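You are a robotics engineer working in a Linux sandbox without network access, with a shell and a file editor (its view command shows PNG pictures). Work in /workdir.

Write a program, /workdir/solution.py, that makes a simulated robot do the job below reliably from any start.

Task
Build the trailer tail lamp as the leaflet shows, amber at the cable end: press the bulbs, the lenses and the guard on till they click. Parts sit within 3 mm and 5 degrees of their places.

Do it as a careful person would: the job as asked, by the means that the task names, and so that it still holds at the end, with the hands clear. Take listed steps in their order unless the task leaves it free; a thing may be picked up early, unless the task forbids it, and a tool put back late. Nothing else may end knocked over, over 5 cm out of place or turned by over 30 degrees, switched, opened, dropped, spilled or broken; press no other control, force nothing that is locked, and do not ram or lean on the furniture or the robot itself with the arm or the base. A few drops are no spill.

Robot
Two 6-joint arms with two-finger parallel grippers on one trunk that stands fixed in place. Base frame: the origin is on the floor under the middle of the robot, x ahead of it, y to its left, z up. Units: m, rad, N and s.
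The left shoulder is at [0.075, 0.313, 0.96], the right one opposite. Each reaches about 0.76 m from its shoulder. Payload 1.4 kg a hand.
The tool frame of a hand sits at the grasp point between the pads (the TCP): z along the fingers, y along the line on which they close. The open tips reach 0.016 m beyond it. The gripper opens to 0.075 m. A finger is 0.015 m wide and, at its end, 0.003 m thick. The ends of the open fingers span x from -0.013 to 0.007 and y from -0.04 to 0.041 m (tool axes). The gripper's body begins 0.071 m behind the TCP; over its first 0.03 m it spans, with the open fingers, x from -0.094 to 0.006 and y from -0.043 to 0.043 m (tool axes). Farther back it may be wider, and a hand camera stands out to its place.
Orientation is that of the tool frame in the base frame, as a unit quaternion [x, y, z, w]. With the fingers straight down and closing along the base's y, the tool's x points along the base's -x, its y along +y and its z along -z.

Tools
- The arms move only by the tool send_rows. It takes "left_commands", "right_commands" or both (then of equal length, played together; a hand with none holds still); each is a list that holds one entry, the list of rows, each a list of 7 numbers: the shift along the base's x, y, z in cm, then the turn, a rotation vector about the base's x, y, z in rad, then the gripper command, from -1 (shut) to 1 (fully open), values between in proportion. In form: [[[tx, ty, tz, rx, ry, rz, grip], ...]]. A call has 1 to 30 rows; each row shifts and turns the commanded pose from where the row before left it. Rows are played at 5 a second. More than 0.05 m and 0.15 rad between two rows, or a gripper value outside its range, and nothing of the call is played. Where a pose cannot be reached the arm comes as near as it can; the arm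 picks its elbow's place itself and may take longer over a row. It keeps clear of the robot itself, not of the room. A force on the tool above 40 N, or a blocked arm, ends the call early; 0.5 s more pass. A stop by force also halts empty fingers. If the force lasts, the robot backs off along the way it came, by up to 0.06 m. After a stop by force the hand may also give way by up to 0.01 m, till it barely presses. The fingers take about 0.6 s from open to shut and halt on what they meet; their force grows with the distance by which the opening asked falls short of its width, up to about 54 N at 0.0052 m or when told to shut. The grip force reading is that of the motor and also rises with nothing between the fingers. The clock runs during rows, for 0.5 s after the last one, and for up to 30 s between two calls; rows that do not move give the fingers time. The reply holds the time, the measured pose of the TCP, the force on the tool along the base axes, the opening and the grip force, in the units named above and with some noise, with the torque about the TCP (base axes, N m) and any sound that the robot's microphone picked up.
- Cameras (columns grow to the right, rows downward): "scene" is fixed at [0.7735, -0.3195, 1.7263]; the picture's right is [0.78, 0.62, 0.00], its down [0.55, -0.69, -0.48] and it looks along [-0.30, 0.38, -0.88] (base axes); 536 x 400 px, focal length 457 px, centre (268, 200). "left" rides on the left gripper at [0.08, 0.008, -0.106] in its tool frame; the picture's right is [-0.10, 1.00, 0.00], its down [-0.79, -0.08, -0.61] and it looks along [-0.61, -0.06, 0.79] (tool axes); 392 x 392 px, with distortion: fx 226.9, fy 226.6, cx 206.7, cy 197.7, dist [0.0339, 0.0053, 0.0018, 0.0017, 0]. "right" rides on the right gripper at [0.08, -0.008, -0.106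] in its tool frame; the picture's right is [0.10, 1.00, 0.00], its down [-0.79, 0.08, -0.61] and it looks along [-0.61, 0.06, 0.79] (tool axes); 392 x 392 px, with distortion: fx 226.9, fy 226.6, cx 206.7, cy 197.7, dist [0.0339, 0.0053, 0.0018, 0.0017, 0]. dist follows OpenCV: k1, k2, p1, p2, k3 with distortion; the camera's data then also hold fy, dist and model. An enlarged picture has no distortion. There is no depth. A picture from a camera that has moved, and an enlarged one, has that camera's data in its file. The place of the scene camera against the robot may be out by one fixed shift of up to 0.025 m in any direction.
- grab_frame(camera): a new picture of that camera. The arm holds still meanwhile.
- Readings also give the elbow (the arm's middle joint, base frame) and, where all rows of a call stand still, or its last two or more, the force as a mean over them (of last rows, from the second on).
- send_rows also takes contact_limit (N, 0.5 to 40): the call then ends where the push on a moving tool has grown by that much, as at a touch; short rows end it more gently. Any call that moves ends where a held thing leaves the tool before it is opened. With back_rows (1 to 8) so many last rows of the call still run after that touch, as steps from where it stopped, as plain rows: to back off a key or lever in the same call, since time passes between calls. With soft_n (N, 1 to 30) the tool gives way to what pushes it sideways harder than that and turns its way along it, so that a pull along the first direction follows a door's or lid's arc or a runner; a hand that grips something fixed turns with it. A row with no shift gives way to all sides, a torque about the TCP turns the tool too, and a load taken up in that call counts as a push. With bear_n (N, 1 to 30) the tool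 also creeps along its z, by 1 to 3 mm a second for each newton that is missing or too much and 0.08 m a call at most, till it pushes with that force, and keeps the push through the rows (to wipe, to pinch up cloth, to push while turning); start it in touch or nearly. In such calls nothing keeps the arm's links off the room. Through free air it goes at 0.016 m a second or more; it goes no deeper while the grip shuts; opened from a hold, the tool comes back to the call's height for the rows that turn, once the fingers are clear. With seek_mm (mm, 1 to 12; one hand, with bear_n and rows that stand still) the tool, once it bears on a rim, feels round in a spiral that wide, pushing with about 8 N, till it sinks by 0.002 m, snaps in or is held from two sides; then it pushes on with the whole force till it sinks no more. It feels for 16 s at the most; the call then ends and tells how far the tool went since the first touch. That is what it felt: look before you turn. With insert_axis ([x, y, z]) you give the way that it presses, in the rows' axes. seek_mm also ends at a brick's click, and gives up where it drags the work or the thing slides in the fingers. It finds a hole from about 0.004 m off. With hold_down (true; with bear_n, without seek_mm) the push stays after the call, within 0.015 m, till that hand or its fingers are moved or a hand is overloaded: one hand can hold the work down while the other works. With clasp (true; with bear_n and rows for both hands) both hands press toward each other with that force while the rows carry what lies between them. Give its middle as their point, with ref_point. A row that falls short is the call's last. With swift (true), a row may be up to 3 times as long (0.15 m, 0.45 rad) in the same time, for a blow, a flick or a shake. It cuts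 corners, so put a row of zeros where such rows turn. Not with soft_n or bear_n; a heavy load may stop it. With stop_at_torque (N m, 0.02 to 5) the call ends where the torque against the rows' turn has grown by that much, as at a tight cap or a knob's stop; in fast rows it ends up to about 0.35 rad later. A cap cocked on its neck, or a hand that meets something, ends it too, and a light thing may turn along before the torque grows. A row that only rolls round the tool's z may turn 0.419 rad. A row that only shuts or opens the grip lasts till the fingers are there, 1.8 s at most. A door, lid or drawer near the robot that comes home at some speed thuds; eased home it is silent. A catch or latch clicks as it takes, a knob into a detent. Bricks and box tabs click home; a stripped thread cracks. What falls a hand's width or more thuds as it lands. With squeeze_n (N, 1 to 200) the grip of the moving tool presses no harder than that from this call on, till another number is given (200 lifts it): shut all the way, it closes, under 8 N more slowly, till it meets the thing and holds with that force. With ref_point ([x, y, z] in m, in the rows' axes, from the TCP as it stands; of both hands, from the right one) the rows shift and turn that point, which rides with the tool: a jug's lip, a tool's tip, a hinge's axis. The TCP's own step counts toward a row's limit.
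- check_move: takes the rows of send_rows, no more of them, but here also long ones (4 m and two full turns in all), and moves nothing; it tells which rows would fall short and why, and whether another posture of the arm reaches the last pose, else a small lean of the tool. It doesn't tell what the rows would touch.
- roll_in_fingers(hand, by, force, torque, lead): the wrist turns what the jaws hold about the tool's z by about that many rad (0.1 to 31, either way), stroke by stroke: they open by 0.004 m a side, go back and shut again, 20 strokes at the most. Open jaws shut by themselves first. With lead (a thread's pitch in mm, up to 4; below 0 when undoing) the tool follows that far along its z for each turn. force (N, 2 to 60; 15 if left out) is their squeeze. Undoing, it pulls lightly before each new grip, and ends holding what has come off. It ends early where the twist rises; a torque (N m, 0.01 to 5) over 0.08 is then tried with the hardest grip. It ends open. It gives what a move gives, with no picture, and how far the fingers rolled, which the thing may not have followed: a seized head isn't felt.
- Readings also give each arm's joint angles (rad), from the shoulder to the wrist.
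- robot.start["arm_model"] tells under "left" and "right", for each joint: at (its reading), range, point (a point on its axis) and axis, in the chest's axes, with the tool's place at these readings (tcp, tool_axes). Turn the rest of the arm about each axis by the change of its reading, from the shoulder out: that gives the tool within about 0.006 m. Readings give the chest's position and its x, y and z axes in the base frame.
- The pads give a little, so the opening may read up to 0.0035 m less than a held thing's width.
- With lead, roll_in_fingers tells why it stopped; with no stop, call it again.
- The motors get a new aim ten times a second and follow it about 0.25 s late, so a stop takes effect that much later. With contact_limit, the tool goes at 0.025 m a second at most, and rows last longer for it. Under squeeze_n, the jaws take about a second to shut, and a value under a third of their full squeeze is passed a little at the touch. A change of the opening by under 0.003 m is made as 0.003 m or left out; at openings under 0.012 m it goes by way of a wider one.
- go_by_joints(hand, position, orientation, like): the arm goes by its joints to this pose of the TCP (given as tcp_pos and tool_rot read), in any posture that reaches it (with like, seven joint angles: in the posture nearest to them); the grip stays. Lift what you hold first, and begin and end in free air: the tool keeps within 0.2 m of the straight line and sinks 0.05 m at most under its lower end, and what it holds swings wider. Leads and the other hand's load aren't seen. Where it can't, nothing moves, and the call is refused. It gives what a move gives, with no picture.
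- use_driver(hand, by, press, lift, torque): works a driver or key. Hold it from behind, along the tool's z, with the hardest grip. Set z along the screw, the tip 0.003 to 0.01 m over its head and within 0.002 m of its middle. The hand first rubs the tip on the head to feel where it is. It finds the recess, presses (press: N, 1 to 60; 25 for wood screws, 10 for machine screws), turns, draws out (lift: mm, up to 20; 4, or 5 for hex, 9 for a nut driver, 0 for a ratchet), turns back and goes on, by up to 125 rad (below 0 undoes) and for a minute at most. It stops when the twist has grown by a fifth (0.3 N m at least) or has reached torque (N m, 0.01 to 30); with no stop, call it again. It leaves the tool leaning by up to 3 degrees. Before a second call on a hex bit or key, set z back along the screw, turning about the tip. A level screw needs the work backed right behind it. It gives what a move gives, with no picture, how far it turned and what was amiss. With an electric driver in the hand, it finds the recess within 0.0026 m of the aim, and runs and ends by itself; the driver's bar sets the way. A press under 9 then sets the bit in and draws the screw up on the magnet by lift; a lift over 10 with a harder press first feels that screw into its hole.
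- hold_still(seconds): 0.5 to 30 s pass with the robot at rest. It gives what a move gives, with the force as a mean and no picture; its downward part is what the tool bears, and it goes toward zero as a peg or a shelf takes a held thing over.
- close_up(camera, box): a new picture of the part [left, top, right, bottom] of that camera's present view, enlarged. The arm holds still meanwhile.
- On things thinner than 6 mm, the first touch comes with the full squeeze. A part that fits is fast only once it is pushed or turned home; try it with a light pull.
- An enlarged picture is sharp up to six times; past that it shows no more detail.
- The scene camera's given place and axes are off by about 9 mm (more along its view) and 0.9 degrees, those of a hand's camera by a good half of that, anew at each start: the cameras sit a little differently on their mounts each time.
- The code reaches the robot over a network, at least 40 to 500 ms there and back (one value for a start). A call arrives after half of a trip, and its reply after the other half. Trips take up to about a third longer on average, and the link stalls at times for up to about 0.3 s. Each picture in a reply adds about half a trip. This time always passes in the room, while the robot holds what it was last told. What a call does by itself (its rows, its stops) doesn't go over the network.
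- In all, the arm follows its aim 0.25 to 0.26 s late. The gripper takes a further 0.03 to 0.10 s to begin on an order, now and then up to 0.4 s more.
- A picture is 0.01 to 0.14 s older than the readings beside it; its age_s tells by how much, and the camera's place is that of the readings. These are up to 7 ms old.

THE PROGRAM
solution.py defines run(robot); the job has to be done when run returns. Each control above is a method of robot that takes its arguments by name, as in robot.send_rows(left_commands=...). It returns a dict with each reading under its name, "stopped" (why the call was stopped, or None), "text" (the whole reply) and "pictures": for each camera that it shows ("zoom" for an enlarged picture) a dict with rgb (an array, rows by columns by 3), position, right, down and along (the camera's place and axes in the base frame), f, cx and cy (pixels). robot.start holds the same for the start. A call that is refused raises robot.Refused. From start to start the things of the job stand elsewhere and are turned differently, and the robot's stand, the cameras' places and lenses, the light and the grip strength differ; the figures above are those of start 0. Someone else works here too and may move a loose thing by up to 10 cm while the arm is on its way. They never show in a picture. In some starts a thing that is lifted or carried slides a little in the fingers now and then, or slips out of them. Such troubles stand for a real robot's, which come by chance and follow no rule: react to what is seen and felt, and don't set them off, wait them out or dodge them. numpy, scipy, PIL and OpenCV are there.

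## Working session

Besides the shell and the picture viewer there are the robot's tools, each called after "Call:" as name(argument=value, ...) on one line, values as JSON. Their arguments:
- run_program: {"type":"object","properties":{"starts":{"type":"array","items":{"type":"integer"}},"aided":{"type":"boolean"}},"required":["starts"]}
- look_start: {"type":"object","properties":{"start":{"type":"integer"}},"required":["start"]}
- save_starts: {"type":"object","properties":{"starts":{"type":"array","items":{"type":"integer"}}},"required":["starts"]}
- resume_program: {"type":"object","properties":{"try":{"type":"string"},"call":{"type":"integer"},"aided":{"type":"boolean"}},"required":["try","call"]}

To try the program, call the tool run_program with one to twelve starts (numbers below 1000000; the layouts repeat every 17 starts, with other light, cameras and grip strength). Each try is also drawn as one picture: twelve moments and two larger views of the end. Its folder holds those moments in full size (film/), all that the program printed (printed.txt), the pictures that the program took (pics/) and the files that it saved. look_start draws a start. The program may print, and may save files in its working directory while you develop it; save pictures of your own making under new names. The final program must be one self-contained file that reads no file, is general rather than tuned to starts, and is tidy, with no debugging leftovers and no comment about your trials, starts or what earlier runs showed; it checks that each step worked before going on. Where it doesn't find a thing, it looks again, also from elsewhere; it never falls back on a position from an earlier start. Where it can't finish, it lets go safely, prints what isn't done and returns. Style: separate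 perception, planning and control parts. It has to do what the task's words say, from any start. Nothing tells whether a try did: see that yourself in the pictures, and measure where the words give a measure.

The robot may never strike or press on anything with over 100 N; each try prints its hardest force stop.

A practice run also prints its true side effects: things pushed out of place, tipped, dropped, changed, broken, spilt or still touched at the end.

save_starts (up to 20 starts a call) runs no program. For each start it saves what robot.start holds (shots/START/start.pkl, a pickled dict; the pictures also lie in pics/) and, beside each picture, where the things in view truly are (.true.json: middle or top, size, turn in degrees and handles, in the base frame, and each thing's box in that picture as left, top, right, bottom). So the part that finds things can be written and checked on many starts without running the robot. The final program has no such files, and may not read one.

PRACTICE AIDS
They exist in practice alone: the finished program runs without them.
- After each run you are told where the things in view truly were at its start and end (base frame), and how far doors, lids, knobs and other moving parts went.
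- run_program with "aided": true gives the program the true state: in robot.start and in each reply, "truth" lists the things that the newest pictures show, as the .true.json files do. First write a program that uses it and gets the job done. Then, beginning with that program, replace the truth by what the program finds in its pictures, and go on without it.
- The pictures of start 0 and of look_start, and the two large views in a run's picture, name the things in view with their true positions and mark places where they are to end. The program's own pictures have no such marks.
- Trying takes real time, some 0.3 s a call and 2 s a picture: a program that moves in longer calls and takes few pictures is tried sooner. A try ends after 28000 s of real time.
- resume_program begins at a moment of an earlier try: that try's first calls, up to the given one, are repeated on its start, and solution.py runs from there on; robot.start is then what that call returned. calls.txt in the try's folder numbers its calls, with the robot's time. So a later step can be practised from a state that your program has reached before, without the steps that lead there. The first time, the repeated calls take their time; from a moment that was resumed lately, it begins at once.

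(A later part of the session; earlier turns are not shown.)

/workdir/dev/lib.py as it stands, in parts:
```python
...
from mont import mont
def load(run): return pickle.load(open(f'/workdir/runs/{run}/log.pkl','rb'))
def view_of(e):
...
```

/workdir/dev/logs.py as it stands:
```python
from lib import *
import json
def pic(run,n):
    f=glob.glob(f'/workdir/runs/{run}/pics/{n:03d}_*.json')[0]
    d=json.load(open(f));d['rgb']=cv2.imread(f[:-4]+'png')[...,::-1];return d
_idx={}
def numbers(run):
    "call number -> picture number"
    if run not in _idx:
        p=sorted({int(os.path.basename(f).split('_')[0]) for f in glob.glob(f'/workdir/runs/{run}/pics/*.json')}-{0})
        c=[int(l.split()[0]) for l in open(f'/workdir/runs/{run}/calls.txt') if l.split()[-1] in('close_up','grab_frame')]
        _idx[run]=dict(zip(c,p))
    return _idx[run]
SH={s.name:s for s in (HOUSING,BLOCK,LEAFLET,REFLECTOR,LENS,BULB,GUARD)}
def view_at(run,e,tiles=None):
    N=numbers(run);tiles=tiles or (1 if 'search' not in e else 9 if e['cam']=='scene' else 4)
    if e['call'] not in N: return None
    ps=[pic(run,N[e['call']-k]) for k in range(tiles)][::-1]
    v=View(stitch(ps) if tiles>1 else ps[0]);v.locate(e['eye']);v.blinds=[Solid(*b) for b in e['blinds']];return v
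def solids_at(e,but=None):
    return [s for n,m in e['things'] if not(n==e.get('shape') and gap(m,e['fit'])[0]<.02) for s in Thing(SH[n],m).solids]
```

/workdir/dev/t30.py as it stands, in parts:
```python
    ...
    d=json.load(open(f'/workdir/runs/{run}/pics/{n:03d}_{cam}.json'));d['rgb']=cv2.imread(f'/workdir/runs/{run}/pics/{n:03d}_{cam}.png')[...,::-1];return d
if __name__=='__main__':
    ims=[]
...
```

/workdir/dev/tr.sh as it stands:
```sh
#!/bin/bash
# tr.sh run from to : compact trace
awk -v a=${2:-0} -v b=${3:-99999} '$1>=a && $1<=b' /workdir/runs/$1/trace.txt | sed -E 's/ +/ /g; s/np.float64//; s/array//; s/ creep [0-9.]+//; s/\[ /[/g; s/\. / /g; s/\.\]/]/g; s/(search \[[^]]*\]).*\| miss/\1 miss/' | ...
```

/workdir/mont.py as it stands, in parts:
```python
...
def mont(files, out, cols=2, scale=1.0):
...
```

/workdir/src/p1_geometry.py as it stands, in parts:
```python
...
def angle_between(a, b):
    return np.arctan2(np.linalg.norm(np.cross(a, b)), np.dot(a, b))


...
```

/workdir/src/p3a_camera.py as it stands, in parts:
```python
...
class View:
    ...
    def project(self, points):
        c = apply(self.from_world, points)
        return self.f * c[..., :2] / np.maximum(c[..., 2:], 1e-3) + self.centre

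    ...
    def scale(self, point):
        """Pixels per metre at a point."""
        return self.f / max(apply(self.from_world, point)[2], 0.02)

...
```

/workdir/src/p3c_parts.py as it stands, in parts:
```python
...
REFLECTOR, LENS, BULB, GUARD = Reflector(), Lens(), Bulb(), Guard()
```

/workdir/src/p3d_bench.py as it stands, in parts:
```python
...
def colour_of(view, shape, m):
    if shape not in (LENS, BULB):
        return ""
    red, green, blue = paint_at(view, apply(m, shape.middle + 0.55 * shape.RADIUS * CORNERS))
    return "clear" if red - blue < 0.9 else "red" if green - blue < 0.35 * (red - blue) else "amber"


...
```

```bash
cd /workdir; cat src/p5c_fitter.py src/p6_job.py dev/trace.py
```

```text
# ======================================================================================================
# Control, 3: handling the parts
# ======================================================================================================

FINGERTIPS = [(0, 0, FINGER[0, 0])]


class Fitter:
    """Brings one part after the other to its seat. Each step ends early if what it sees calls for a new plan."""
    MOST_STEPS, MOST_REPEATS = 40, 7
    NUDGES = (0, 0, 0.0012, -0.0012, 0.0022, -0.0022)   # of the aim, towards the camera's side, after each refusal
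    APPROACH = 0.028        # the height above a grip at which the hand is lined up

    def __init__(self, scout):
        self.scout, self.bench, self.planner = scout, scout.bench, scout.planner
        self.move = None        # the last one begun
        self.placed = None      # the part that is on its seat but not yet known to be home
        self.clicks = 0         # how many had been heard when it went in
        self.refusals = 0       # how often the present part would not go in

    @property
    def carrier(self):
        return next((arm for arm in self.scout.arms.values() if arm.load), None)

    def fit(self, shape, colour, x):
        """Fits a part at x along the housing; tells whether it is home."""
        method, setbacks, doubts, self.refusals = METHODS[shape], Counter(), 0, 0
        seat, release = pose(at=(x, 0, method.seat)), pose(at=(x, 0, method.release))
        for _ in range(self.MOST_STEPS):
            try:
                if self.carrier:
                    self.deliver(self.carrier, seat, release)
                elif self.placed is None:
                    self.fetch(shape, colour, release)
                    doubts = 0
                elif doubts >= 2:
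                    self.take_back()
                else:
                    home = self.press(seat) if method.presses else self.inspect(seat)
                    if home:
                        self.placed = None
                        return True
                    doubts += home is not None
            except Setback as setback:
                self.recover(setback)
                setbacks[str(setback)] += 1
                if max(setbacks.values()) >= self.MOST_REPEATS:
                    break
        return False

    def recover(self, setback):
        print("Setback:", setback)
        arm = self.carrier
        if arm and arm.width < arm.load.hold.width - 0.004 and (arm.load.part.shape is not BULB or arm.width < 0.019):
            arm.load.part.pose = arm.tcp @ inverse(arm.load.tcp)
            self.bench.lose(arm.load.part)
            arm.load = None
            arm.open(FULL_OPENING / 2)
        elif self.move:
            self.planner.failures.append((self.move.side, self.move.tcp))
        self.move = None

    def hover(self, move):
        """Takes the move's arm to its place above the work; None if it had to be calibrated instead."""
        arm = self.scout.arms[move.side]
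        if not arm.model.ready:
            return self.scout.calibrate(arm)
        self.move = move
        self.scout.travel(arm, arm.model.joints(lifted(arm.model, move.tcp, RISE)))
        return arm

    def fetch(self, shape, colour, release):
        if not self.bench.stock(shape, colour) or any(part.shape is shape for part in self.bench.lost):
            self.scout.hunt([shape, BLOCK] if shape is BULB else [shape])
            self.bench.lost = []
        parts = self.bench.stock(shape, colour)
        choice = self.planner.fetch(parts, self.bench.housing.pose @ release) if parts else None
        if choice is None:
            for part in parts:
                self.bench.lose(part)
            raise Setback(f"no {shape.name} for this place can be taken")
        part, move = choice
        arm = self.hover(move)
        if arm:
            arm.open(move.hold.opening)
            tcp = self.line_up(arm, part, move)
            if tcp is not None:
                self.grasp(arm, part, move.hold, tcp)

    def line_up(self, arm, part, move):
        """Brings the open hand above a part, by eye. Gives the pose for the grip; None if the plan no longer fits."""
        planned, colour, aim = part.pose, part.colour, None
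        for _ in range(4):
            seen = self.scout.look_at(arm, part)
            if seen is None:
                return self.bench.lose(part)
            part.pose, part.colour = at_rest(part.shape, seen.pose), seen.colour
            if np.greater(gap(planned, part.pose), (0.006, 0.12)).any() or seen.colour != colour:
                return None
            tcp = seen.pose @ inverse(planned) @ move.tcp
            if aim is not None and gap(tcp, aim)[0] < 0.0015:
                break
            aim = tcp
            arm.settle(tcp, self.APPROACH, FINGERTIPS, 0.001)
        return tcp

    def grasp(self, arm, part, held, tcp):
        method = METHODS[part.shape]
        sideways, above = arm.lower(tcp, self.APPROACH, 0, FINGERTIPS)
        if sideways < 0.003 and above < 0.003:
            arm.send([shifted(arm.command, 0.004 * UP)])
            arm.shut(method.squeeze)
            if (0.02 if part.shape is BULB else held.width - 0.004) < arm.width < held.width + 0.003:
                self.bench.loose.remove(part)
                arm.load = Load(part, held, held.tcp @ inverse(tcp) @ arm.tcp, held in method.holds)
            else:
                arm.open(held.opening)
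        arm.glide(tcp, 0.004, RISE)
        if arm.load is None:
            raise Setback(f"the fingers missed the {part.shape.name}")
        self.scout.look_in_hand(arm)

    def deliver(self, arm, seat, release):
        load, goal = arm.load, self.bench.housing.pose @ release
        if arm.width < 0.003:
            raise Setback(f"the {load.part.shape.name} is no longer in the hand")
        put = self.planner.put(arm.side, load.part, load.hold, goal)
        if not load.firm or put.cost > Planner.RELAY + 2:
            relay = self.planner.lay_down(arm.side, load.part, load.hold, goal)
            if relay:
                return self.lay_down(relay)
        if put.cost < np.inf:
            return self.insert(put, seat)
        self.set_aside(arm)

    def set_aside(self, arm):
        move = self.planner.set_aside(arm.side, arm.load.part, arm.load.hold)
        if move is None:
            raise Setback(f"there is no place to put the {arm.load.part.shape.name}")
        self.lay_down(move)

    def let_go(self, arm, tcp):
        """Opens the hand and takes it up from a working pose."""
        arm.relax()
        arm.open(arm.load.hold.opening)
        arm.load = None
        arm.glide(tcp, 0.004, RISE)

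    def lay_down(self, move):
        arm = self.hover(move)
        self.scout.look_in_hand(arm)
        part, tcp = arm.load.part, move.part @ arm.load.tcp
        if np.greater(gap(tcp, move.tcp), (0.006, 0.2)).any():
            return
        arm.settle(tcp, 0.015, FINGERTIPS, 0.002)
        arm.lower(tcp, 0.015, -0.001, FINGERTIPS)
        part.pose = at_rest(part.shape, move.part)
        self.bench.loose.append(part)
        self.let_go(arm, tcp)

    def insert(self, move, seat):
        place = inverse(self.bench.housing.pose) @ move.part
        arm = self.hover(move)
        housing = self.scout.look_at_housing(arm)
        if housing is None:
            return
        load, shape, aim = arm.load, arm.load.part.shape, None
        method, nudge = METHODS[shape], self.NUDGES[self.refusals % len(self.NUDGES)]
        goal = shifted(housing @ place, nudge * unit(move.tcp[:3, 0] * (1, 1, 0)))
        entry = method.entry - method.release
        for _ in range(3):
            self.scout.look_in_hand(arm)
            tcp, feet = goal @ load.tcp, apply(inverse(load.tcp), shape.feet)
            if np.greater(gap(tcp, move.tcp), (0.01, 0.2)).any():
                return
            if aim is not None and np.abs(apply(aim, feet) - apply(tcp, feet))[:, :2].max() < 0.0012:
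                break
            aim = tcp
            arm.settle(tcp, entry, feet, 0.0012 if shape is GUARD else 0.0007)
        self.clicks = self.heard()
        entered = arm.lower(aim, entry, 0, apply(inverse(aim) @ goal, shape.feet))[1] < 0.0025
        if entered:
            self.scout.look_in_hand(arm)
            entered = arm.miss(goal @ load.tcp, apply(inverse(load.tcp), shape.feet))[0] < 0.005
        if not entered and self.heard() == self.clicks:
            self.refusals += 1
            arm.glide(aim, 0, RISE)
            raise Setback(f"the {shape.name} did not go into its seat")
        self.placed, load.part.pose = load.part, self.bench.housing.pose @ seat
        self.bench.fitted.append((load.part, seat))
        self.let_go(arm, aim)

    def heard(self):
        return sum(arm.clicks for arm in self.scout.arms.values())

    def inspect(self, seat):
        """Whether the placed part is seen to sit on its seat; None if the housing had to be found anew."""
        arm = self.scout.arms[self.move.side] if self.move else next(a for a in self.scout.arms.values() if a.model.ready)
        housing = self.scout.look_at_housing(arm)
        if housing is None:
            return None
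        seen = self.scout.look_at(arm, self.placed, 0.008)
        return seen is not None and gap(seen.pose, housing @ seat)[0] < 0.005

    def press(self, seat):
        """Presses on the placed part with shut fingers. Whether it clicked; None if nothing was pressed."""
        if self.heard() > self.clicks:
            return True
        move = self.planner.press(self.placed)
        if move is None:
            raise Setback(f"no hand can press the {self.placed.shape.name}")
        place = inverse(self.bench.housing.pose) @ move.tcp
        arm = self.hover(move)
        housing = arm and self.scout.look_at_housing(arm)
        if housing is None:
            return None
        tcp = housing @ place
        arm.shut(40)
        arm.settle(tcp, 0.014, FINGERTIPS, 0.0008)
        arm.glide(tcp, 0.014, -0.003, step=0.003)
        arm.push(tcp, apply(inverse(move.hold.tcp), UP * self.placed.shape.solids[-1].high[2]))
        arm.glide(tcp, 0, RISE, step=0.008)
        return self.heard() > self.clicks

    def take_back(self):
        """Counts a part that will not go home as loose again, to be taken and put anew."""
        self.bench.fitted.pop()
        self.bench.loose.append(self.placed)
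        self.placed = None

    def finish(self):
        """Lays down what is still held and takes both hands clear."""
        for _ in range(4):
            if self.carrier:
                self.set_aside(self.carrier)
        for arm in self.scout.arms.values():
            self.scout.park(arm)


# ======================================================================================================
# The job
# ======================================================================================================

# The leaflet's steps, each with its parts' colours and places from the cable end on.
STEPS = [(REFLECTOR, [("", x) for x in Housing.WELLS]),
         (BULB, list(zip(("amber", "clear", "clear", "clear"), Housing.WELLS))),
         (LENS, list(zip(("amber", "red", "red", "clear"), Housing.WELLS))),
         (GUARD, [("", 0.0)])]


def persist(step, tries=3):
    """Takes a step till it meets no setback; tells whether it came to that."""
    for _ in range(tries):
        try:
            step()
            return True
        except Setback as setback:
            print("Setback:", setback)
    return False


def run(robot):
    scout = Scout(robot)
    fitter = Fitter(scout)
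    to_do = [(shape, colour, x) for shape, parts in STEPS for colour, x in parts]
    if persist(scout.survey):
        persist(lambda: scout.hunt([shape for shape, _ in STOCK]))
        while to_do and fitter.fit(*to_do[0]):
            to_do.pop(0)
    persist(fitter.finish)
    if to_do:
        print("Not done:", ", ".join(f"{colour} {shape.name}".strip() for shape, colour, _ in to_do))
    else:
        print("The lamp is built.")


# ---------------------------------------------------------------- development tracing
import pickle as _pickle, time as _time
np.set_printoptions(precision=3, suppress=True, linewidth=200)
_LOG = []; _S = {}; _T0 = _time.time()
class _Budget(Exception): pass
def _mm(v): return np.round(np.asarray(v, float) * 1000, 1)
def _say(*a):
    open('trace.txt', 'a').write('%4d ' % _S['robot'].n + ' '.join(map(str, a)) + '\n')
class _Spy:
    def __init__(s, r): s.r = r; s.start = r.start; s.Refused = r.Refused; s.n = 0; s.truth = r.start.get('truth'); s.last = r.start
    def __getattr__(s, name):
        f = getattr(s.r, name)
        def call(**kw):
            if s.n > 1800 or _time.time() - _T0 > 9000: raise _Budget()
            r = f(**kw); s.n += 1; s.last = r if 'time_s' in r else s.last
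            if 'truth' in r: s.truth = r['truth']
            odd = [l[:260] for l in r['text'].splitlines() if not l.startswith(('left_', 'right_', 'chest', 'time_s', 'truth', 'right joints allow', 'left joints allow')) and l.strip()]
            if odd and (name == 'send_rows' or 'heard' in r): _say('      TEXT', odd[:4])
            return r
        return call
def _wrap(cls, name, before=None, after=None):
    f = getattr(cls, name)
    def g(*a, **k):
        if before: before(*a, **k)
        r = f(*a, **k)
        if after: after(r, *a, **k)
        return r
    setattr(cls, name, g)
def _desc(mv):
    return mv and '%s cost %.1f tilt %d az %d at %s w %.0f' % (mv.side, mv.cost, np.degrees(np.arcsin(-mv.tcp[2, 0])), np.degrees(heading(-mv.tcp[:3, 0])), _mm(mv.part[:3, 3]).round(), mv.hold.width * 1000)
def _things(b): return ' '.join('%s%s%.2f(%d,%d)' % (t.shape.name[:3], t.colour[:1], t.quality, *(t.pose[:2, 3] * 1000)) for t in b.loose)
_best_fit = best_fit
def best_fit(view, shape, starts, reach, spread, solids=(), finest=0.001):
    fit = _best_fit(view, shape, starts, reach, spread, solids, finest)
    if not _S.get('quiet'):
        m = starts[len(starts) // 2]
        _say('    fit', shape.name, 'sup %.2f q %.2f' % (fit.support, fit.quality), _mm(fit.pose[:3, 3] - m[:3, 3]), _mm(rot_log(fit.pose[:3, :3] @ m[:3, :3].T)).round(), 'creep %.1f' % (1000 * gap(view.given, forward(view.arm.side, _S['scout'].arms[view.arm.side].q) @ view.arm.given_mount)[0]))
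        _LOG.append(dict(call=_S['robot'].n, cam=view.arm.side, eye=view.pose, q=view.q, shape=shape.name, starts=starts, reach=reach, spread=spread, finest=finest, fit=fit.pose, support=fit.support, quality=fit.quality,
                         blinds=[(s.points, s.planes) for s in view.blinds], things=[(t.shape.name, t.pose) for t in _S['scout'].bench.things()], truth=_S['robot'].truth,
                         held=_S['scout'].arms[view.arm.side].load is not None, tcp=_S['scout'].arms[view.arm.side].tcp))
    return fit
def _quiet(f):
    def g(*a, **k):
        _S['quiet'] = 1; t = _time.process_time()
        try: return f(*a, **k)
        finally: _S['quiet'] = 0; _S['cpu'] = _time.process_time() - t
    return g
_find_housing = _quiet(find_housing); Bench.search = _quiet(Bench.search)
def find_housing(view, centre, radius):
    fit = _find_housing(view, centre, radius)
    _say('  find_housing', fit and ('%.2f' % fit.quality, _mm(fit.pose[:3, 3]), round(np.degrees(heading(fit.pose[:3, 0])), 1)), 'cpu %.0f' % _S['cpu'])
    return fit
def _searched(r, b, view, centre, radius, solids):
    _say('  search', _mm(centre).round(), _things(b), '| miss', [a.name + c for a, c in b.missing()], 'cpu %.0f' % _S['cpu'])
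    _LOG.append(dict(call=_S['robot'].n, search=centre, cam=view.arm.side if view.arm else 'scene', eye=view.pose, blinds=[(s.points, s.planes) for s in view.blinds], things=[(t.shape.name, t.pose) for t in b.things()], truth=_S['robot'].truth))
_wrap(Bench, 'search', after=_searched)
_wrap(Scout, 'calibrate', lambda s, a: _say('CALIBRATE', a.side), lambda r, s, a: _say('  model', a.model.agreeing(), len(a.model.sightings), _mm(a.model.x).round()))
_wrap(Scout, 'look_in_hand', after=lambda r, s, a: _say('    in hand', _mm(untwist(inverse(a.load.hold.tcp) @ a.load.tcp))))
_wrap(Fitter, 'fit', lambda s, shape, c, x: _say('=== FIT', shape.name, c, x, 't=%d' % _S['robot'].last['time_s']))
_wrap(Fitter, 'recover', lambda s, e: _say('!!! SETBACK', e))
_wrap(Bench, 'lose', lambda s, p: _say('!!! LOST', p.shape.name, _mm(p.pose[:3, 3])))
_wrap(Fitter, 'take_back', lambda s: _say('!!! TAKE BACK'))
_wrap(Fitter, 'inspect', after=lambda r, s, seat: _say('  inspect', r))
_wrap(Planner, 'fetch', after=lambda r, *a: _say(' FETCH', r and _desc(r[1])))
_wrap(Planner, 'put', after=lambda r, *a: _say(' PUT', _desc(r)))
_wrap(Planner, 'lay_down', after=lambda r, *a: _say(' LAY', _desc(r)))
_wrap(Planner, 'set_aside', after=lambda r, *a: _say(' ASIDE', _desc(r)))
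_wrap(Planner, 'press', after=lambda r, *a: _say(' PRESS', _desc(r)))
_wrap(Arm, 'shut', after=lambda r, a, s: _say('    shut', _mm(a.width)))
def _missed(r, a, tcp, points): _S.setdefault('miss', []).append('%.1f/%.1f' % (r[0] * 1000, r[1] * 1000) + ('(%.0f,%.0f,%.0fN)' % tuple(a.force) if np.linalg.norm(a.force) > 6 else ''))
_wrap(Arm, 'miss', after=_missed)
_say0 = _say
def _say(*a):
    if _S.get('miss'): _say0('    miss', *_S.pop('miss'))
    _say0(*a)
_wrap(Arm, 'lower', lambda *a: _S.setdefault('miss', []).append('v'))
_wrap(Arm, 'settle', after=lambda *a: _S['miss'].append('|'))
_wrap(Scout, '__init__', after=lambda r, s, robot: _S.update(scout=s))
_read = Arm.read
def _rd(a, r):
    _read(a, r)
    if _S.get('pushing'): _S['pushing'][1].append('%s(%.0f,%.0f,%.0f)' % (','.join('%.1f' % v for v in _mm(apply(a.tcp, _S['pushing'][0][1]) - apply(*_S['pushing'][0]))), *a.force))
Arm.read = _rd
_wrap(Arm, 'push', lambda a, tcp, p: _S.update(pushing=((tcp, p), [])), lambda r, *a: _say('    push', *_S.pop('pushing')[1]))
import os as _os, io as _io, base64 as _b64, zlib as _zlib
_NAMED = {k: v for k, v in globals().items() if isinstance(v, Shape) or isinstance(v, type) and v.__module__ == Shape.__module__}
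class _P(_pickle.Pickler):
    def persistent_id(s, o): return 'robot' if o is _S['robot'] else next((k for k, v in _NAMED.items() if v is o), None)
class _U(_pickle.Unpickler):
    def persistent_load(s, k): return _S['robot'] if k == 'robot' else _NAMED[k]
def _checkpoint(fitter, *a):
    _os.makedirs('ck', exist_ok=True); f = _io.BytesIO(); r = _S['robot']
    start = dict(r.start, pictures={k: dict(p, rgb=0 * p['rgb']) for k, p in r.start['pictures'].items()})
    _P(f).dump((fitter, start, r.n)); open('ck/%d' % r.n, 'wb').write(_b64.b64encode(_zlib.compress(f.getvalue())))
for _n in ('fetch', 'deliver', 'press', 'inspect', 'take_back'): _wrap(Fitter, _n, _checkpoint)
_CK = None
def _resume(robot):
    fitter, robot.start, robot.n = _U(_io.BytesIO(_zlib.decompress(_b64.b64decode(_CK)))).load(); _S['scout'] = fitter.scout
    to_do = [(shape, colour, x) for shape, parts in STEPS for colour, x in parts][len(fitter.bench.fitted) - (fitter.placed is not None):][:_PARTS]
    while to_do and fitter.fit(*to_do[0]): to_do.pop(0)
    persist(fitter.finish); print('left', len(to_do))
_run = run
def run(robot):
    _S['robot'] = _Spy(robot)
    try: (_resume if _CK else _run)(_S['robot'])
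    except _Budget: print('BUDGET')
    finally:
        _say('END t=%d cpu=%d' % (_S['robot'].last['time_s'], _time.process_time())); _pickle.dump(_LOG, open('log.pkl', 'wb'))
```

```bash
cd /workdir; W=200 dev/tr.sh 027_start25 166 260; cat dev/sh.py dev/ed.py
```

```text
 166 === FIT bulb amber -0.102 t=418
 166 PUT left cost inf tilt 17 az -87 at [374 306 794] w 24
 166 LAY None
 166 ASIDE left cost 4.5 tilt -34 az -149 at [384 -26 761] w 24
 169 fit bulb sup 0.84 q 0.85 [-0.1 -0 -0.9] [-9 4 -5]
 169 in hand [0.5 0.1 -0.8 7.7 8.1 -0.7]
 175 miss 0.2/3.3 | v 0.7/2.3 1.5/-2.3 1.5/-1.3
 175 FETCH left cost 0.0 tilt 15 az 21 at [384 -26 773] w 24
 179 fit bulb sup 0.28 q 0.38 [-13.7 2.3 -3.3] [1 -0 -40]
 179 !!! LOST bulb [383.8 -25.7 773 ]
 185 search [380 -6 760] miss [] cpu 6
 185 FETCH left cost 0.5 tilt 47 az 19 at [380 -18 752] w 24
 189 fit bulb sup 0.81 q 0.88 [3.8 1.7 -2 ] [5 -15 -4]
 196 miss 1.5/2.2 1.6/-2.2 2.0/1.5 1.0/1.2 2.5/0.6 1.4/0.0 |
 196 fit bulb sup 0.84 q 0.90 [-1.8 -0.6 -1.5] [1 -1 33]
 198 miss 0.5/0.4 |
 198 fit bulb sup 0.76 q 0.87 [-0.1 0.4 -1.5] [0 -1 14]
 202 miss v 0.2/1.1 0.9/-0.2 0.9/-0.2
 202 shut 22.4
 204 fit bulb sup 0.98 q 0.95 [-1.2 0.3 1.9] [2 -4 -2]
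 204 in hand [1 0 1.7 1.3 0 -1.1]
 204 PUT left cost 0.0 tilt -31 az -89 at [374 306 794] w 24
 207 fit housing sup 0.66 q 0.15 [-0.4 0.2 2.5] [-9 7 -1]
 208 fit bulb sup 0.85 q 0.92 [0 -0.2 -0.1] [-158 -0 7]
 208 in hand [0 0 0 0 0 0]
 214 miss 1.3/0.9 1.2/0.1 0.9/0.5 1.4/-0.1 0.4/-0.6 |
 214 fit bulb sup 0.96 q 0.97 [-0.1 -0.3 -0.7] [-146 9 2]
 214 in hand [-0.7 0 -0.5 -6.8 146.1 -5.4]
 214 PUT left cost inf tilt -40 az -90 at [373 306 794] w 24
 214 LAY None
 214 ASIDE left cost 1.1 tilt 42 az 0 at [382 -17 754] w 24
 217 fit bulb sup 0.96 q 0.97 [0.1 0.1 -0.3] [1 165 -20]
 217 in hand [0.7 -0.2 -0.6 -22.2 -18.6 -17.8]
 226 miss 2.7/1.1 1.4/1.3 | v 2.2/0.3 2.2/0.1 2.3/0.0 2.4/1.0
 226 FETCH left cost 0.5 tilt 47 az 0 at [382 -17 752] w 24
 229 fit bulb sup 0.76 q 0.85 [-0.7 -2 -2 ] [-0 -10 -58]
 231 miss 0.9/1.8 |
 231 fit bulb sup 0.75 q 0.87 [2.2 -0.5 -2.3] [0 2 -205]
 231 FETCH left cost 0.5 tilt 47 az -14 at [384 -19 752] w 24
 234 fit bulb sup 0.68 q 0.80 [-1.8 -1 -3 ] [2 9 17]
 236 miss 0.6/2.0 |
 236 fit bulb sup 0.78 q 0.88 [2.1 -0.4 -2.7] [0 1 -201]
 236 FETCH left cost 0.9 tilt 47 az -25 at [384 -21 752] w 24
 239 fit bulb sup 0.69 q 0.80 [-2.3 -0.3 -2.8] [-2 -8 408]
 239 FETCH left cost 0.5 tilt 47 az -1 at [382 -21 752] w 24
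 242 fit bulb sup 0.77 q 0.86 [-0.3 2.2 -1.9] [-0 -9 -20]
 244 miss 0.2/-0.3 |
 244 fit bulb sup 0.89 q 0.94 [2.5 -0.6 -2.6] [1 4 -237]
 244 FETCH left cost 0.5 tilt 47 az -16 at [384 -20 752] w 24
 247 fit bulb sup 0.60 q 0.76 [-1.5 -1.3 -3.7] [3 9 -49]
 249 miss 0.3/0.2 |
 249 fit bulb sup 0.81 q 0.89 [1.1 -0.9 -2.5] [0 1 -189]
 249 FETCH left cost 0.9 tilt 47 az -30 at [384 -22 752] w 24
 252 fit bulb sup 0.67 q 0.80 [-3 0.1 -3.5] [7 12 6]
 256 miss 1.4/1.9 1.3/-1.8 0.4/1.0 |
 256 fit bulb sup 0.86 q 0.90 [1.6 -0.2 -2.1] [0 2 224]
 256 FETCH left cost 0.5 tilt 47 az -17 at [382 -22 752] w 24
 259 fit bulb sup 0.68 q 0.79 [-0.4 2.2 -2.4] [-2 -12 261]
 259 FETCH left cost 0.5 tilt 47 az -2 at [382 -20 752] w 24
"sh.py run cols scale call... : pictures of these calls with fits drawn"
from logs import *
run=sys.argv[1];L=load(run);ims=[]
for c in sys.argv[4:]:
    r=run=c.split(":")[0] if ":" in c else run
    if ':' in c: r,c=c.split(':');L=load(r)
    es=[e for e in L if e['call']==int(c)]
    if not es: im=pic(r,numbers(r)[int(c)])['rgb'][...,::-1].copy()
    else:
        e=es[-1];v=view_at(r,e);k=2 if v.size[0]<500 else 1
        if 'search' in e:
            im=draw(v,None,None,k)
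            for n,m in e['things']: draw(v,SH[n],m,k,im=im)
        else: im=draw(v,SH[e['shape']],e['fit'],k,solids=solids_at(e) if not e['held'] or e['shape']=='housing' else ())
    im=cv2.resize(im,(784,784*im.shape[0]//im.shape[1]),interpolation=cv2.INTER_AREA);cv2.putText(im,c,(8,30),0,1,(0,255,255),2);ims.append(im)
mont(ims,'/workdir/v/a.png',int(sys.argv[2]),float(sys.argv[3]))
def sub(f,a,b):
    f='/workdir/src/'+f if '/' not in f else f
    s=open(f).read();assert s.count(a)==1,(f,a,s.count(a));open(f,'w').write(s.replace(a,b))
def between(f,a,b,new):
    "replace from the start of a up to (not including) b"
    f='/workdir/src/'+f if '/' not in f else f
    s=open(f).read();assert s.count(a)==1,(f,a,s.count(a));i=s.index(a);j=s.index(b,i) if b else len(s);open(f,'w').write(s[:i]+new+s[j:])
```

```bash
cd /workdir; export OMP_NUM_THREADS=1; cd dev; python3 sh.py 027_start25 3 0.6 208 214 217 229 231 236; cat logs.py
```

```text
from lib import *
import json
def pic(run,n):
    f=glob.glob(f'/workdir/runs/{run}/pics/{n:03d}_*.json')[0]
    d=json.load(open(f));d['rgb']=cv2.imread(f[:-4]+'png')[...,::-1];return d
_idx={}
def numbers(run):
    "call number -> picture number"
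    if run not in _idx:
        p=sorted({int(os.path.basename(f).split('_')[0]) for f in glob.glob(f'/workdir/runs/{run}/pics/*.json')}-{0})
        c=[int(l.split()[0]) for l in open(f'/workdir/runs/{run}/calls.txt') if l.split()[-1] in('close_up','grab_frame')]
        _idx[run]=dict(zip(c,p))
    return _idx[run]
SH={s.name:s for s in (HOUSING,BLOCK,LEAFLET,REFLECTOR,LENS,BULB,GUARD)}
def view_at(run,e,tiles=None):
    N=numbers(run);tiles=tiles or (1 if 'search' not in e else 9 if e['cam']=='scene' else 4)
    if e['call'] not in N: return None
    ps=[pic(run,N[e['call']-k]) for k in range(tiles)][::-1]
    v=View(stitch(ps) if tiles>1 else ps[0]);v.locate(e['eye']);v.blinds=[Solid(*b) for b in e['blinds']];return v
def solids_at(e,but=None):
    return [s for n,m in e['things'] if not(n==e.get('shape') and gap(m,e['fit'])[0]<.02) for s in Thing(SH[n],m).solids]Traceback (most recent call last):
  File "/workdir/dev/sh.py", line 10, in <module>
    e=es[-1];v=view_at(r,e);k=2 if v.size[0]<500 else 1
                                   ^^^^^^
AttributeError: 'NoneType' object has no attribute 'size'
```

View /workdir/v/a.png

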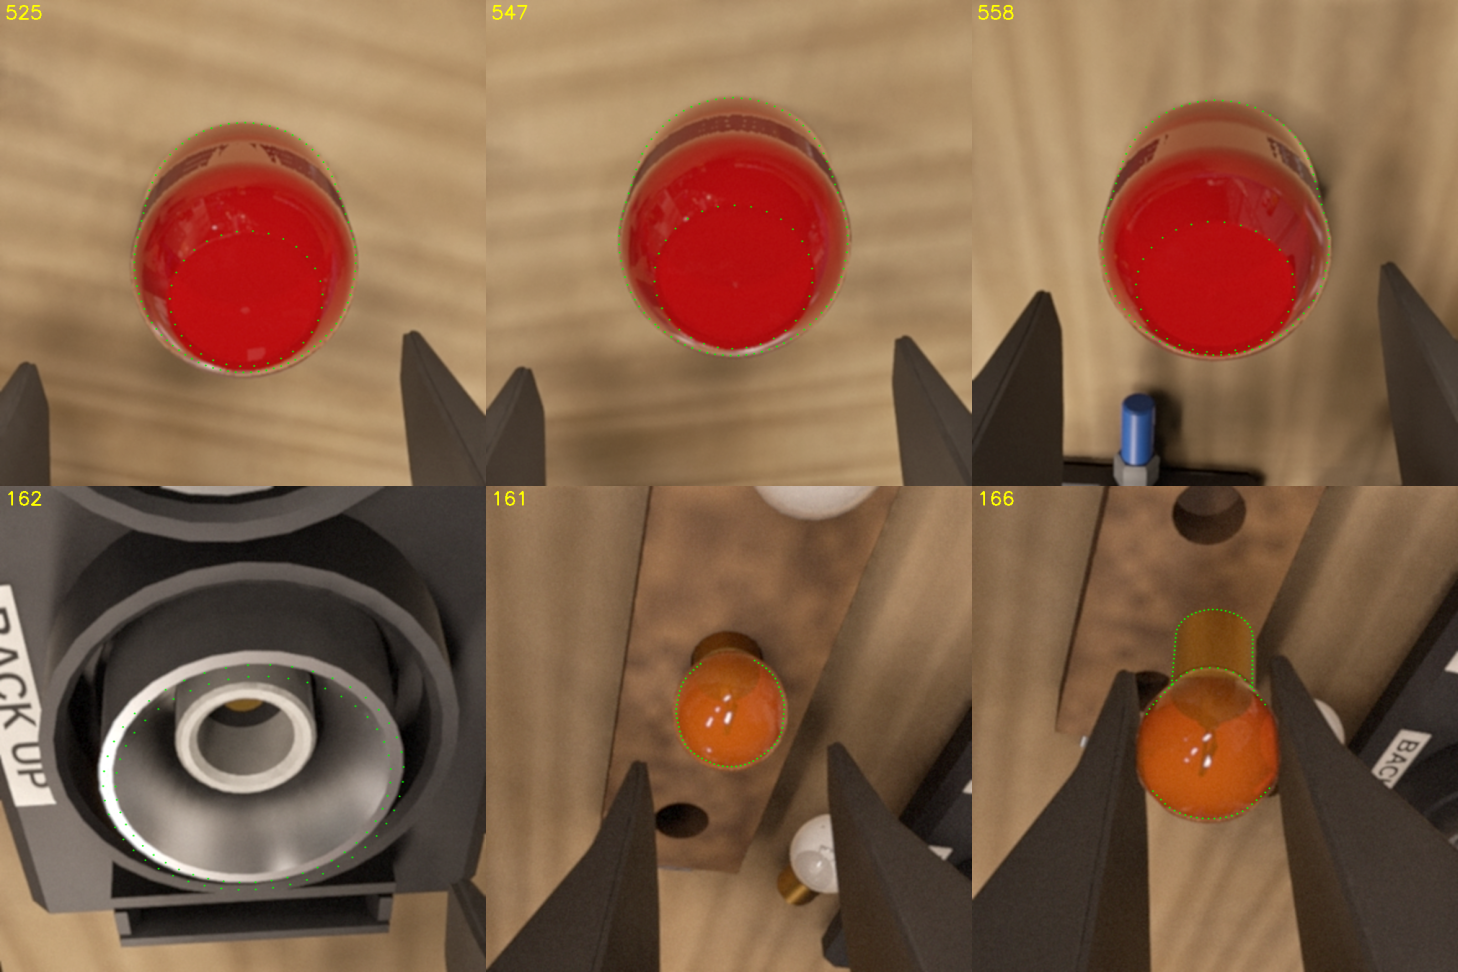

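```bash
cd /workdir/runs/027_start25; head -5 calls.txt; grep -n "close_up\|grab" calls.txt | head -8; wc -l calls.txt; ls pics | head -12; ls pics | wc -l
```

```text
1 6.7 s send_rows
2 8.4 s send_rows
3 15.1 s send_rows
4 18.4 s send_rows
5 18.7 s close_up
5:5 18.7 s close_up
6:6 19.0 s close_up
7:7 19.4 s close_up
8:8 19.7 s close_up
9:9 20.1 s close_up
10:10 20.4 s close_up
11:11 20.7 s close_up
12:12 21.1 s close_up
418 calls.txt
201_zoom.json
201_zoom.png
205_zoom.json
205_zoom.png
216_zoom.json
216_zoom.png
219_zoom.json
219_zoom.png
220_zoom.json
220_zoom.png
221_zoom.json
221_zoom.png
152
```

```bash
cd /workdir/dev; export OMP_NUM_THREADS=1; sed -i 's/_idx\[run\]=dict(zip(c,p))/_idx[run]=dict(zip(c[len(c)-len(p):],p))/' logs.py; ls ../runs/027_start25/pics | grep json | sed 's/_.*//' | sort -u | wc -l;  awk '$1>166' ../runs/027_start25/calls.txt | grep -c "close_up\|grab"; python3 sh.py 027_start25 3 0.6 208 214 217 229 231 236
```

```text
76
75
```

View /workdir/v/a.png

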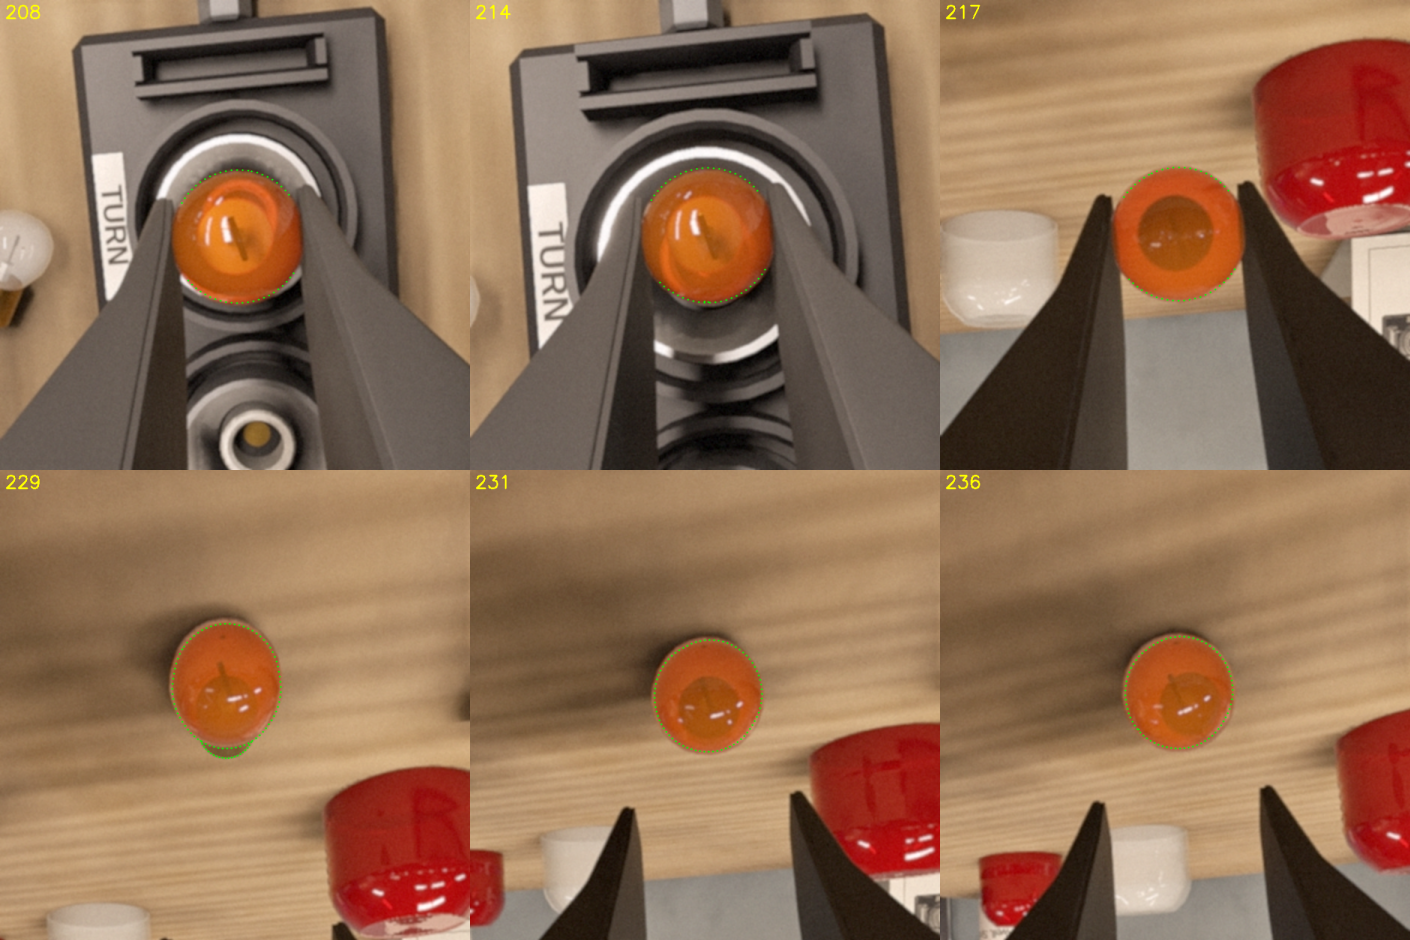

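```bash
cd /workdir/dev; export OMP_NUM_THREADS=1; cat t38.py; python3 - <<'E'
from logs import *
ims=[]
for run in sorted(os.listdir('/workdir/runs')):
    if not os.path.exists(f'/workdir/runs/{run}/log.pkl') or run<'018': continue
    L=load(run);n=0
    for e in L:
        if e.get('shape')=='bulb' and e['support']>.5:
            v=view_at(run,e)
            if v is None: continue
            c=colour_of(v,BULB,e['fit'])
            ang=np.degrees(angle_between(e['fit'][:3,2],v.eye-e['fit'][:3,3]))
            if c=='clear' and ang<40:
                p=v.project(e['fit'][:3,3]);r=int(v.scale(e['fit'][:3,3])*.022);x,y=p.astype(int)
                im=cv2.getRectSubPix(v.rgb[...,::-1].copy(),(2*r,2*r),(float(x),float(y)));im=cv2.resize(im,(180,180),interpolation=cv2.INTER_AREA)
                cv2.putText(im,'%s:%d %d'%(run[:3]+run[-2:],e['call'],ang),(2,12),0,.4,(0,255,255),1);ims.append(im)
print(len(ims));mont(ims[::max(1,len(ims)//40)][:40],'/workdir/v/a.png',8,1)
E
```

```text
"t38.py shape runs... : refit logged close looks; old against new"
from logs import *
name=sys.argv[1]
for run in sys.argv[2:]:
    o=[]
    for e in load(run):
        if e.get('shape')!=name or 'fit' not in e: continue
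        v=view_at(run,e);held=e['held'];f=best_fit(v,SH[name],e['starts'],e['reach'],e['spread'],() if held else solids_at(e),e['finest'])
        m=e['starts'][len(e['starts'])//2];R=e['tcp'][:3,:3] if held else np.eye(3)
        d=lambda p:'%.1f,%.1f,%.1f'%tuple((p[:3,3]-m[:3,3])@R*1000)
        o.append('%d%s %.2f(%s)>%.2f/%.2f(%s)'%(e['call'],'H'*held,e['support'],d(e['fit']),f.support,f.quality,d(f.pose)))
    print(run,' '.join(o[:int(os.environ.get('N',99))]).replace('0.','.'))Traceback (most recent call last):
  File "<stdin>", line 7, in <module>
AttributeError: 'tuple' object has no attribute 'get'
```

View /workdir/v/a.png

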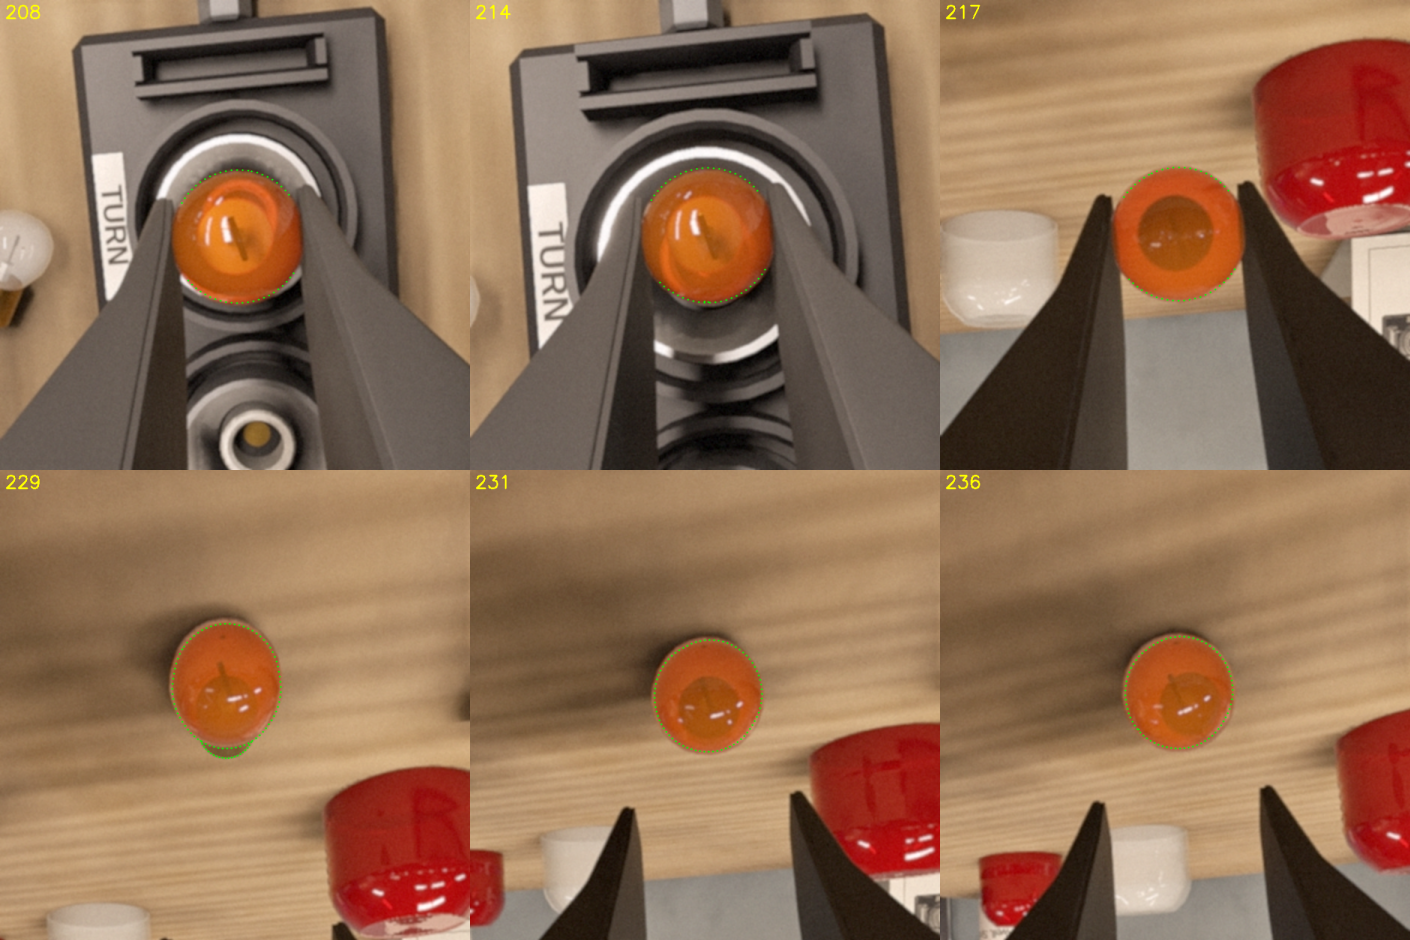

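```bash
cd /workdir/dev; export OMP_NUM_THREADS=1; cat > t40.py <<'E'
from logs import *
def bulb_looks(first='018'):
  for run in sorted(os.listdir('/workdir/runs')):
    if not os.path.exists(f'/workdir/runs/{run}/log.pkl') or run<first: continue
    for e in load(run):
        if isinstance(e,dict) and e.get('shape')=='bulb' and e['support']>.5:
            v=view_at(run,e)
            if v is not None: yield run,e,v
if __name__=='__main__':
  ims=[]
  for run,e,v in bulb_looks():
            c=colour_of(v,BULB,e['fit'])
            ang=np.degrees(angle_between(e['fit'][:3,2],v.eye-e['fit'][:3,3]))
            if c=='clear' and ang<50:
                p=v.project(e['fit'][:3,3]);r=int(v.scale(e['fit'][:3,3])*.022);x,y=p.astype(int)
                im=cv2.getRectSubPix(v.rgb[...,::-1].copy(),(2*r,2*r),(float(x),float(y)));im=cv2.resize(im,(180,180),interpolation=cv2.INTER_AREA)
                cv2.putText(im,'%s:%d %d'%(run[:3]+run[-2:],e['call'],ang),(2,12),0,.4,(0,255,255),1);ims.append(im)
  print(len(ims));mont(ims[::max(1,len(ims)//32)][:32],'/workdir/v/a.png',8,1)
E
python3 t40.py
```

```text
3
```

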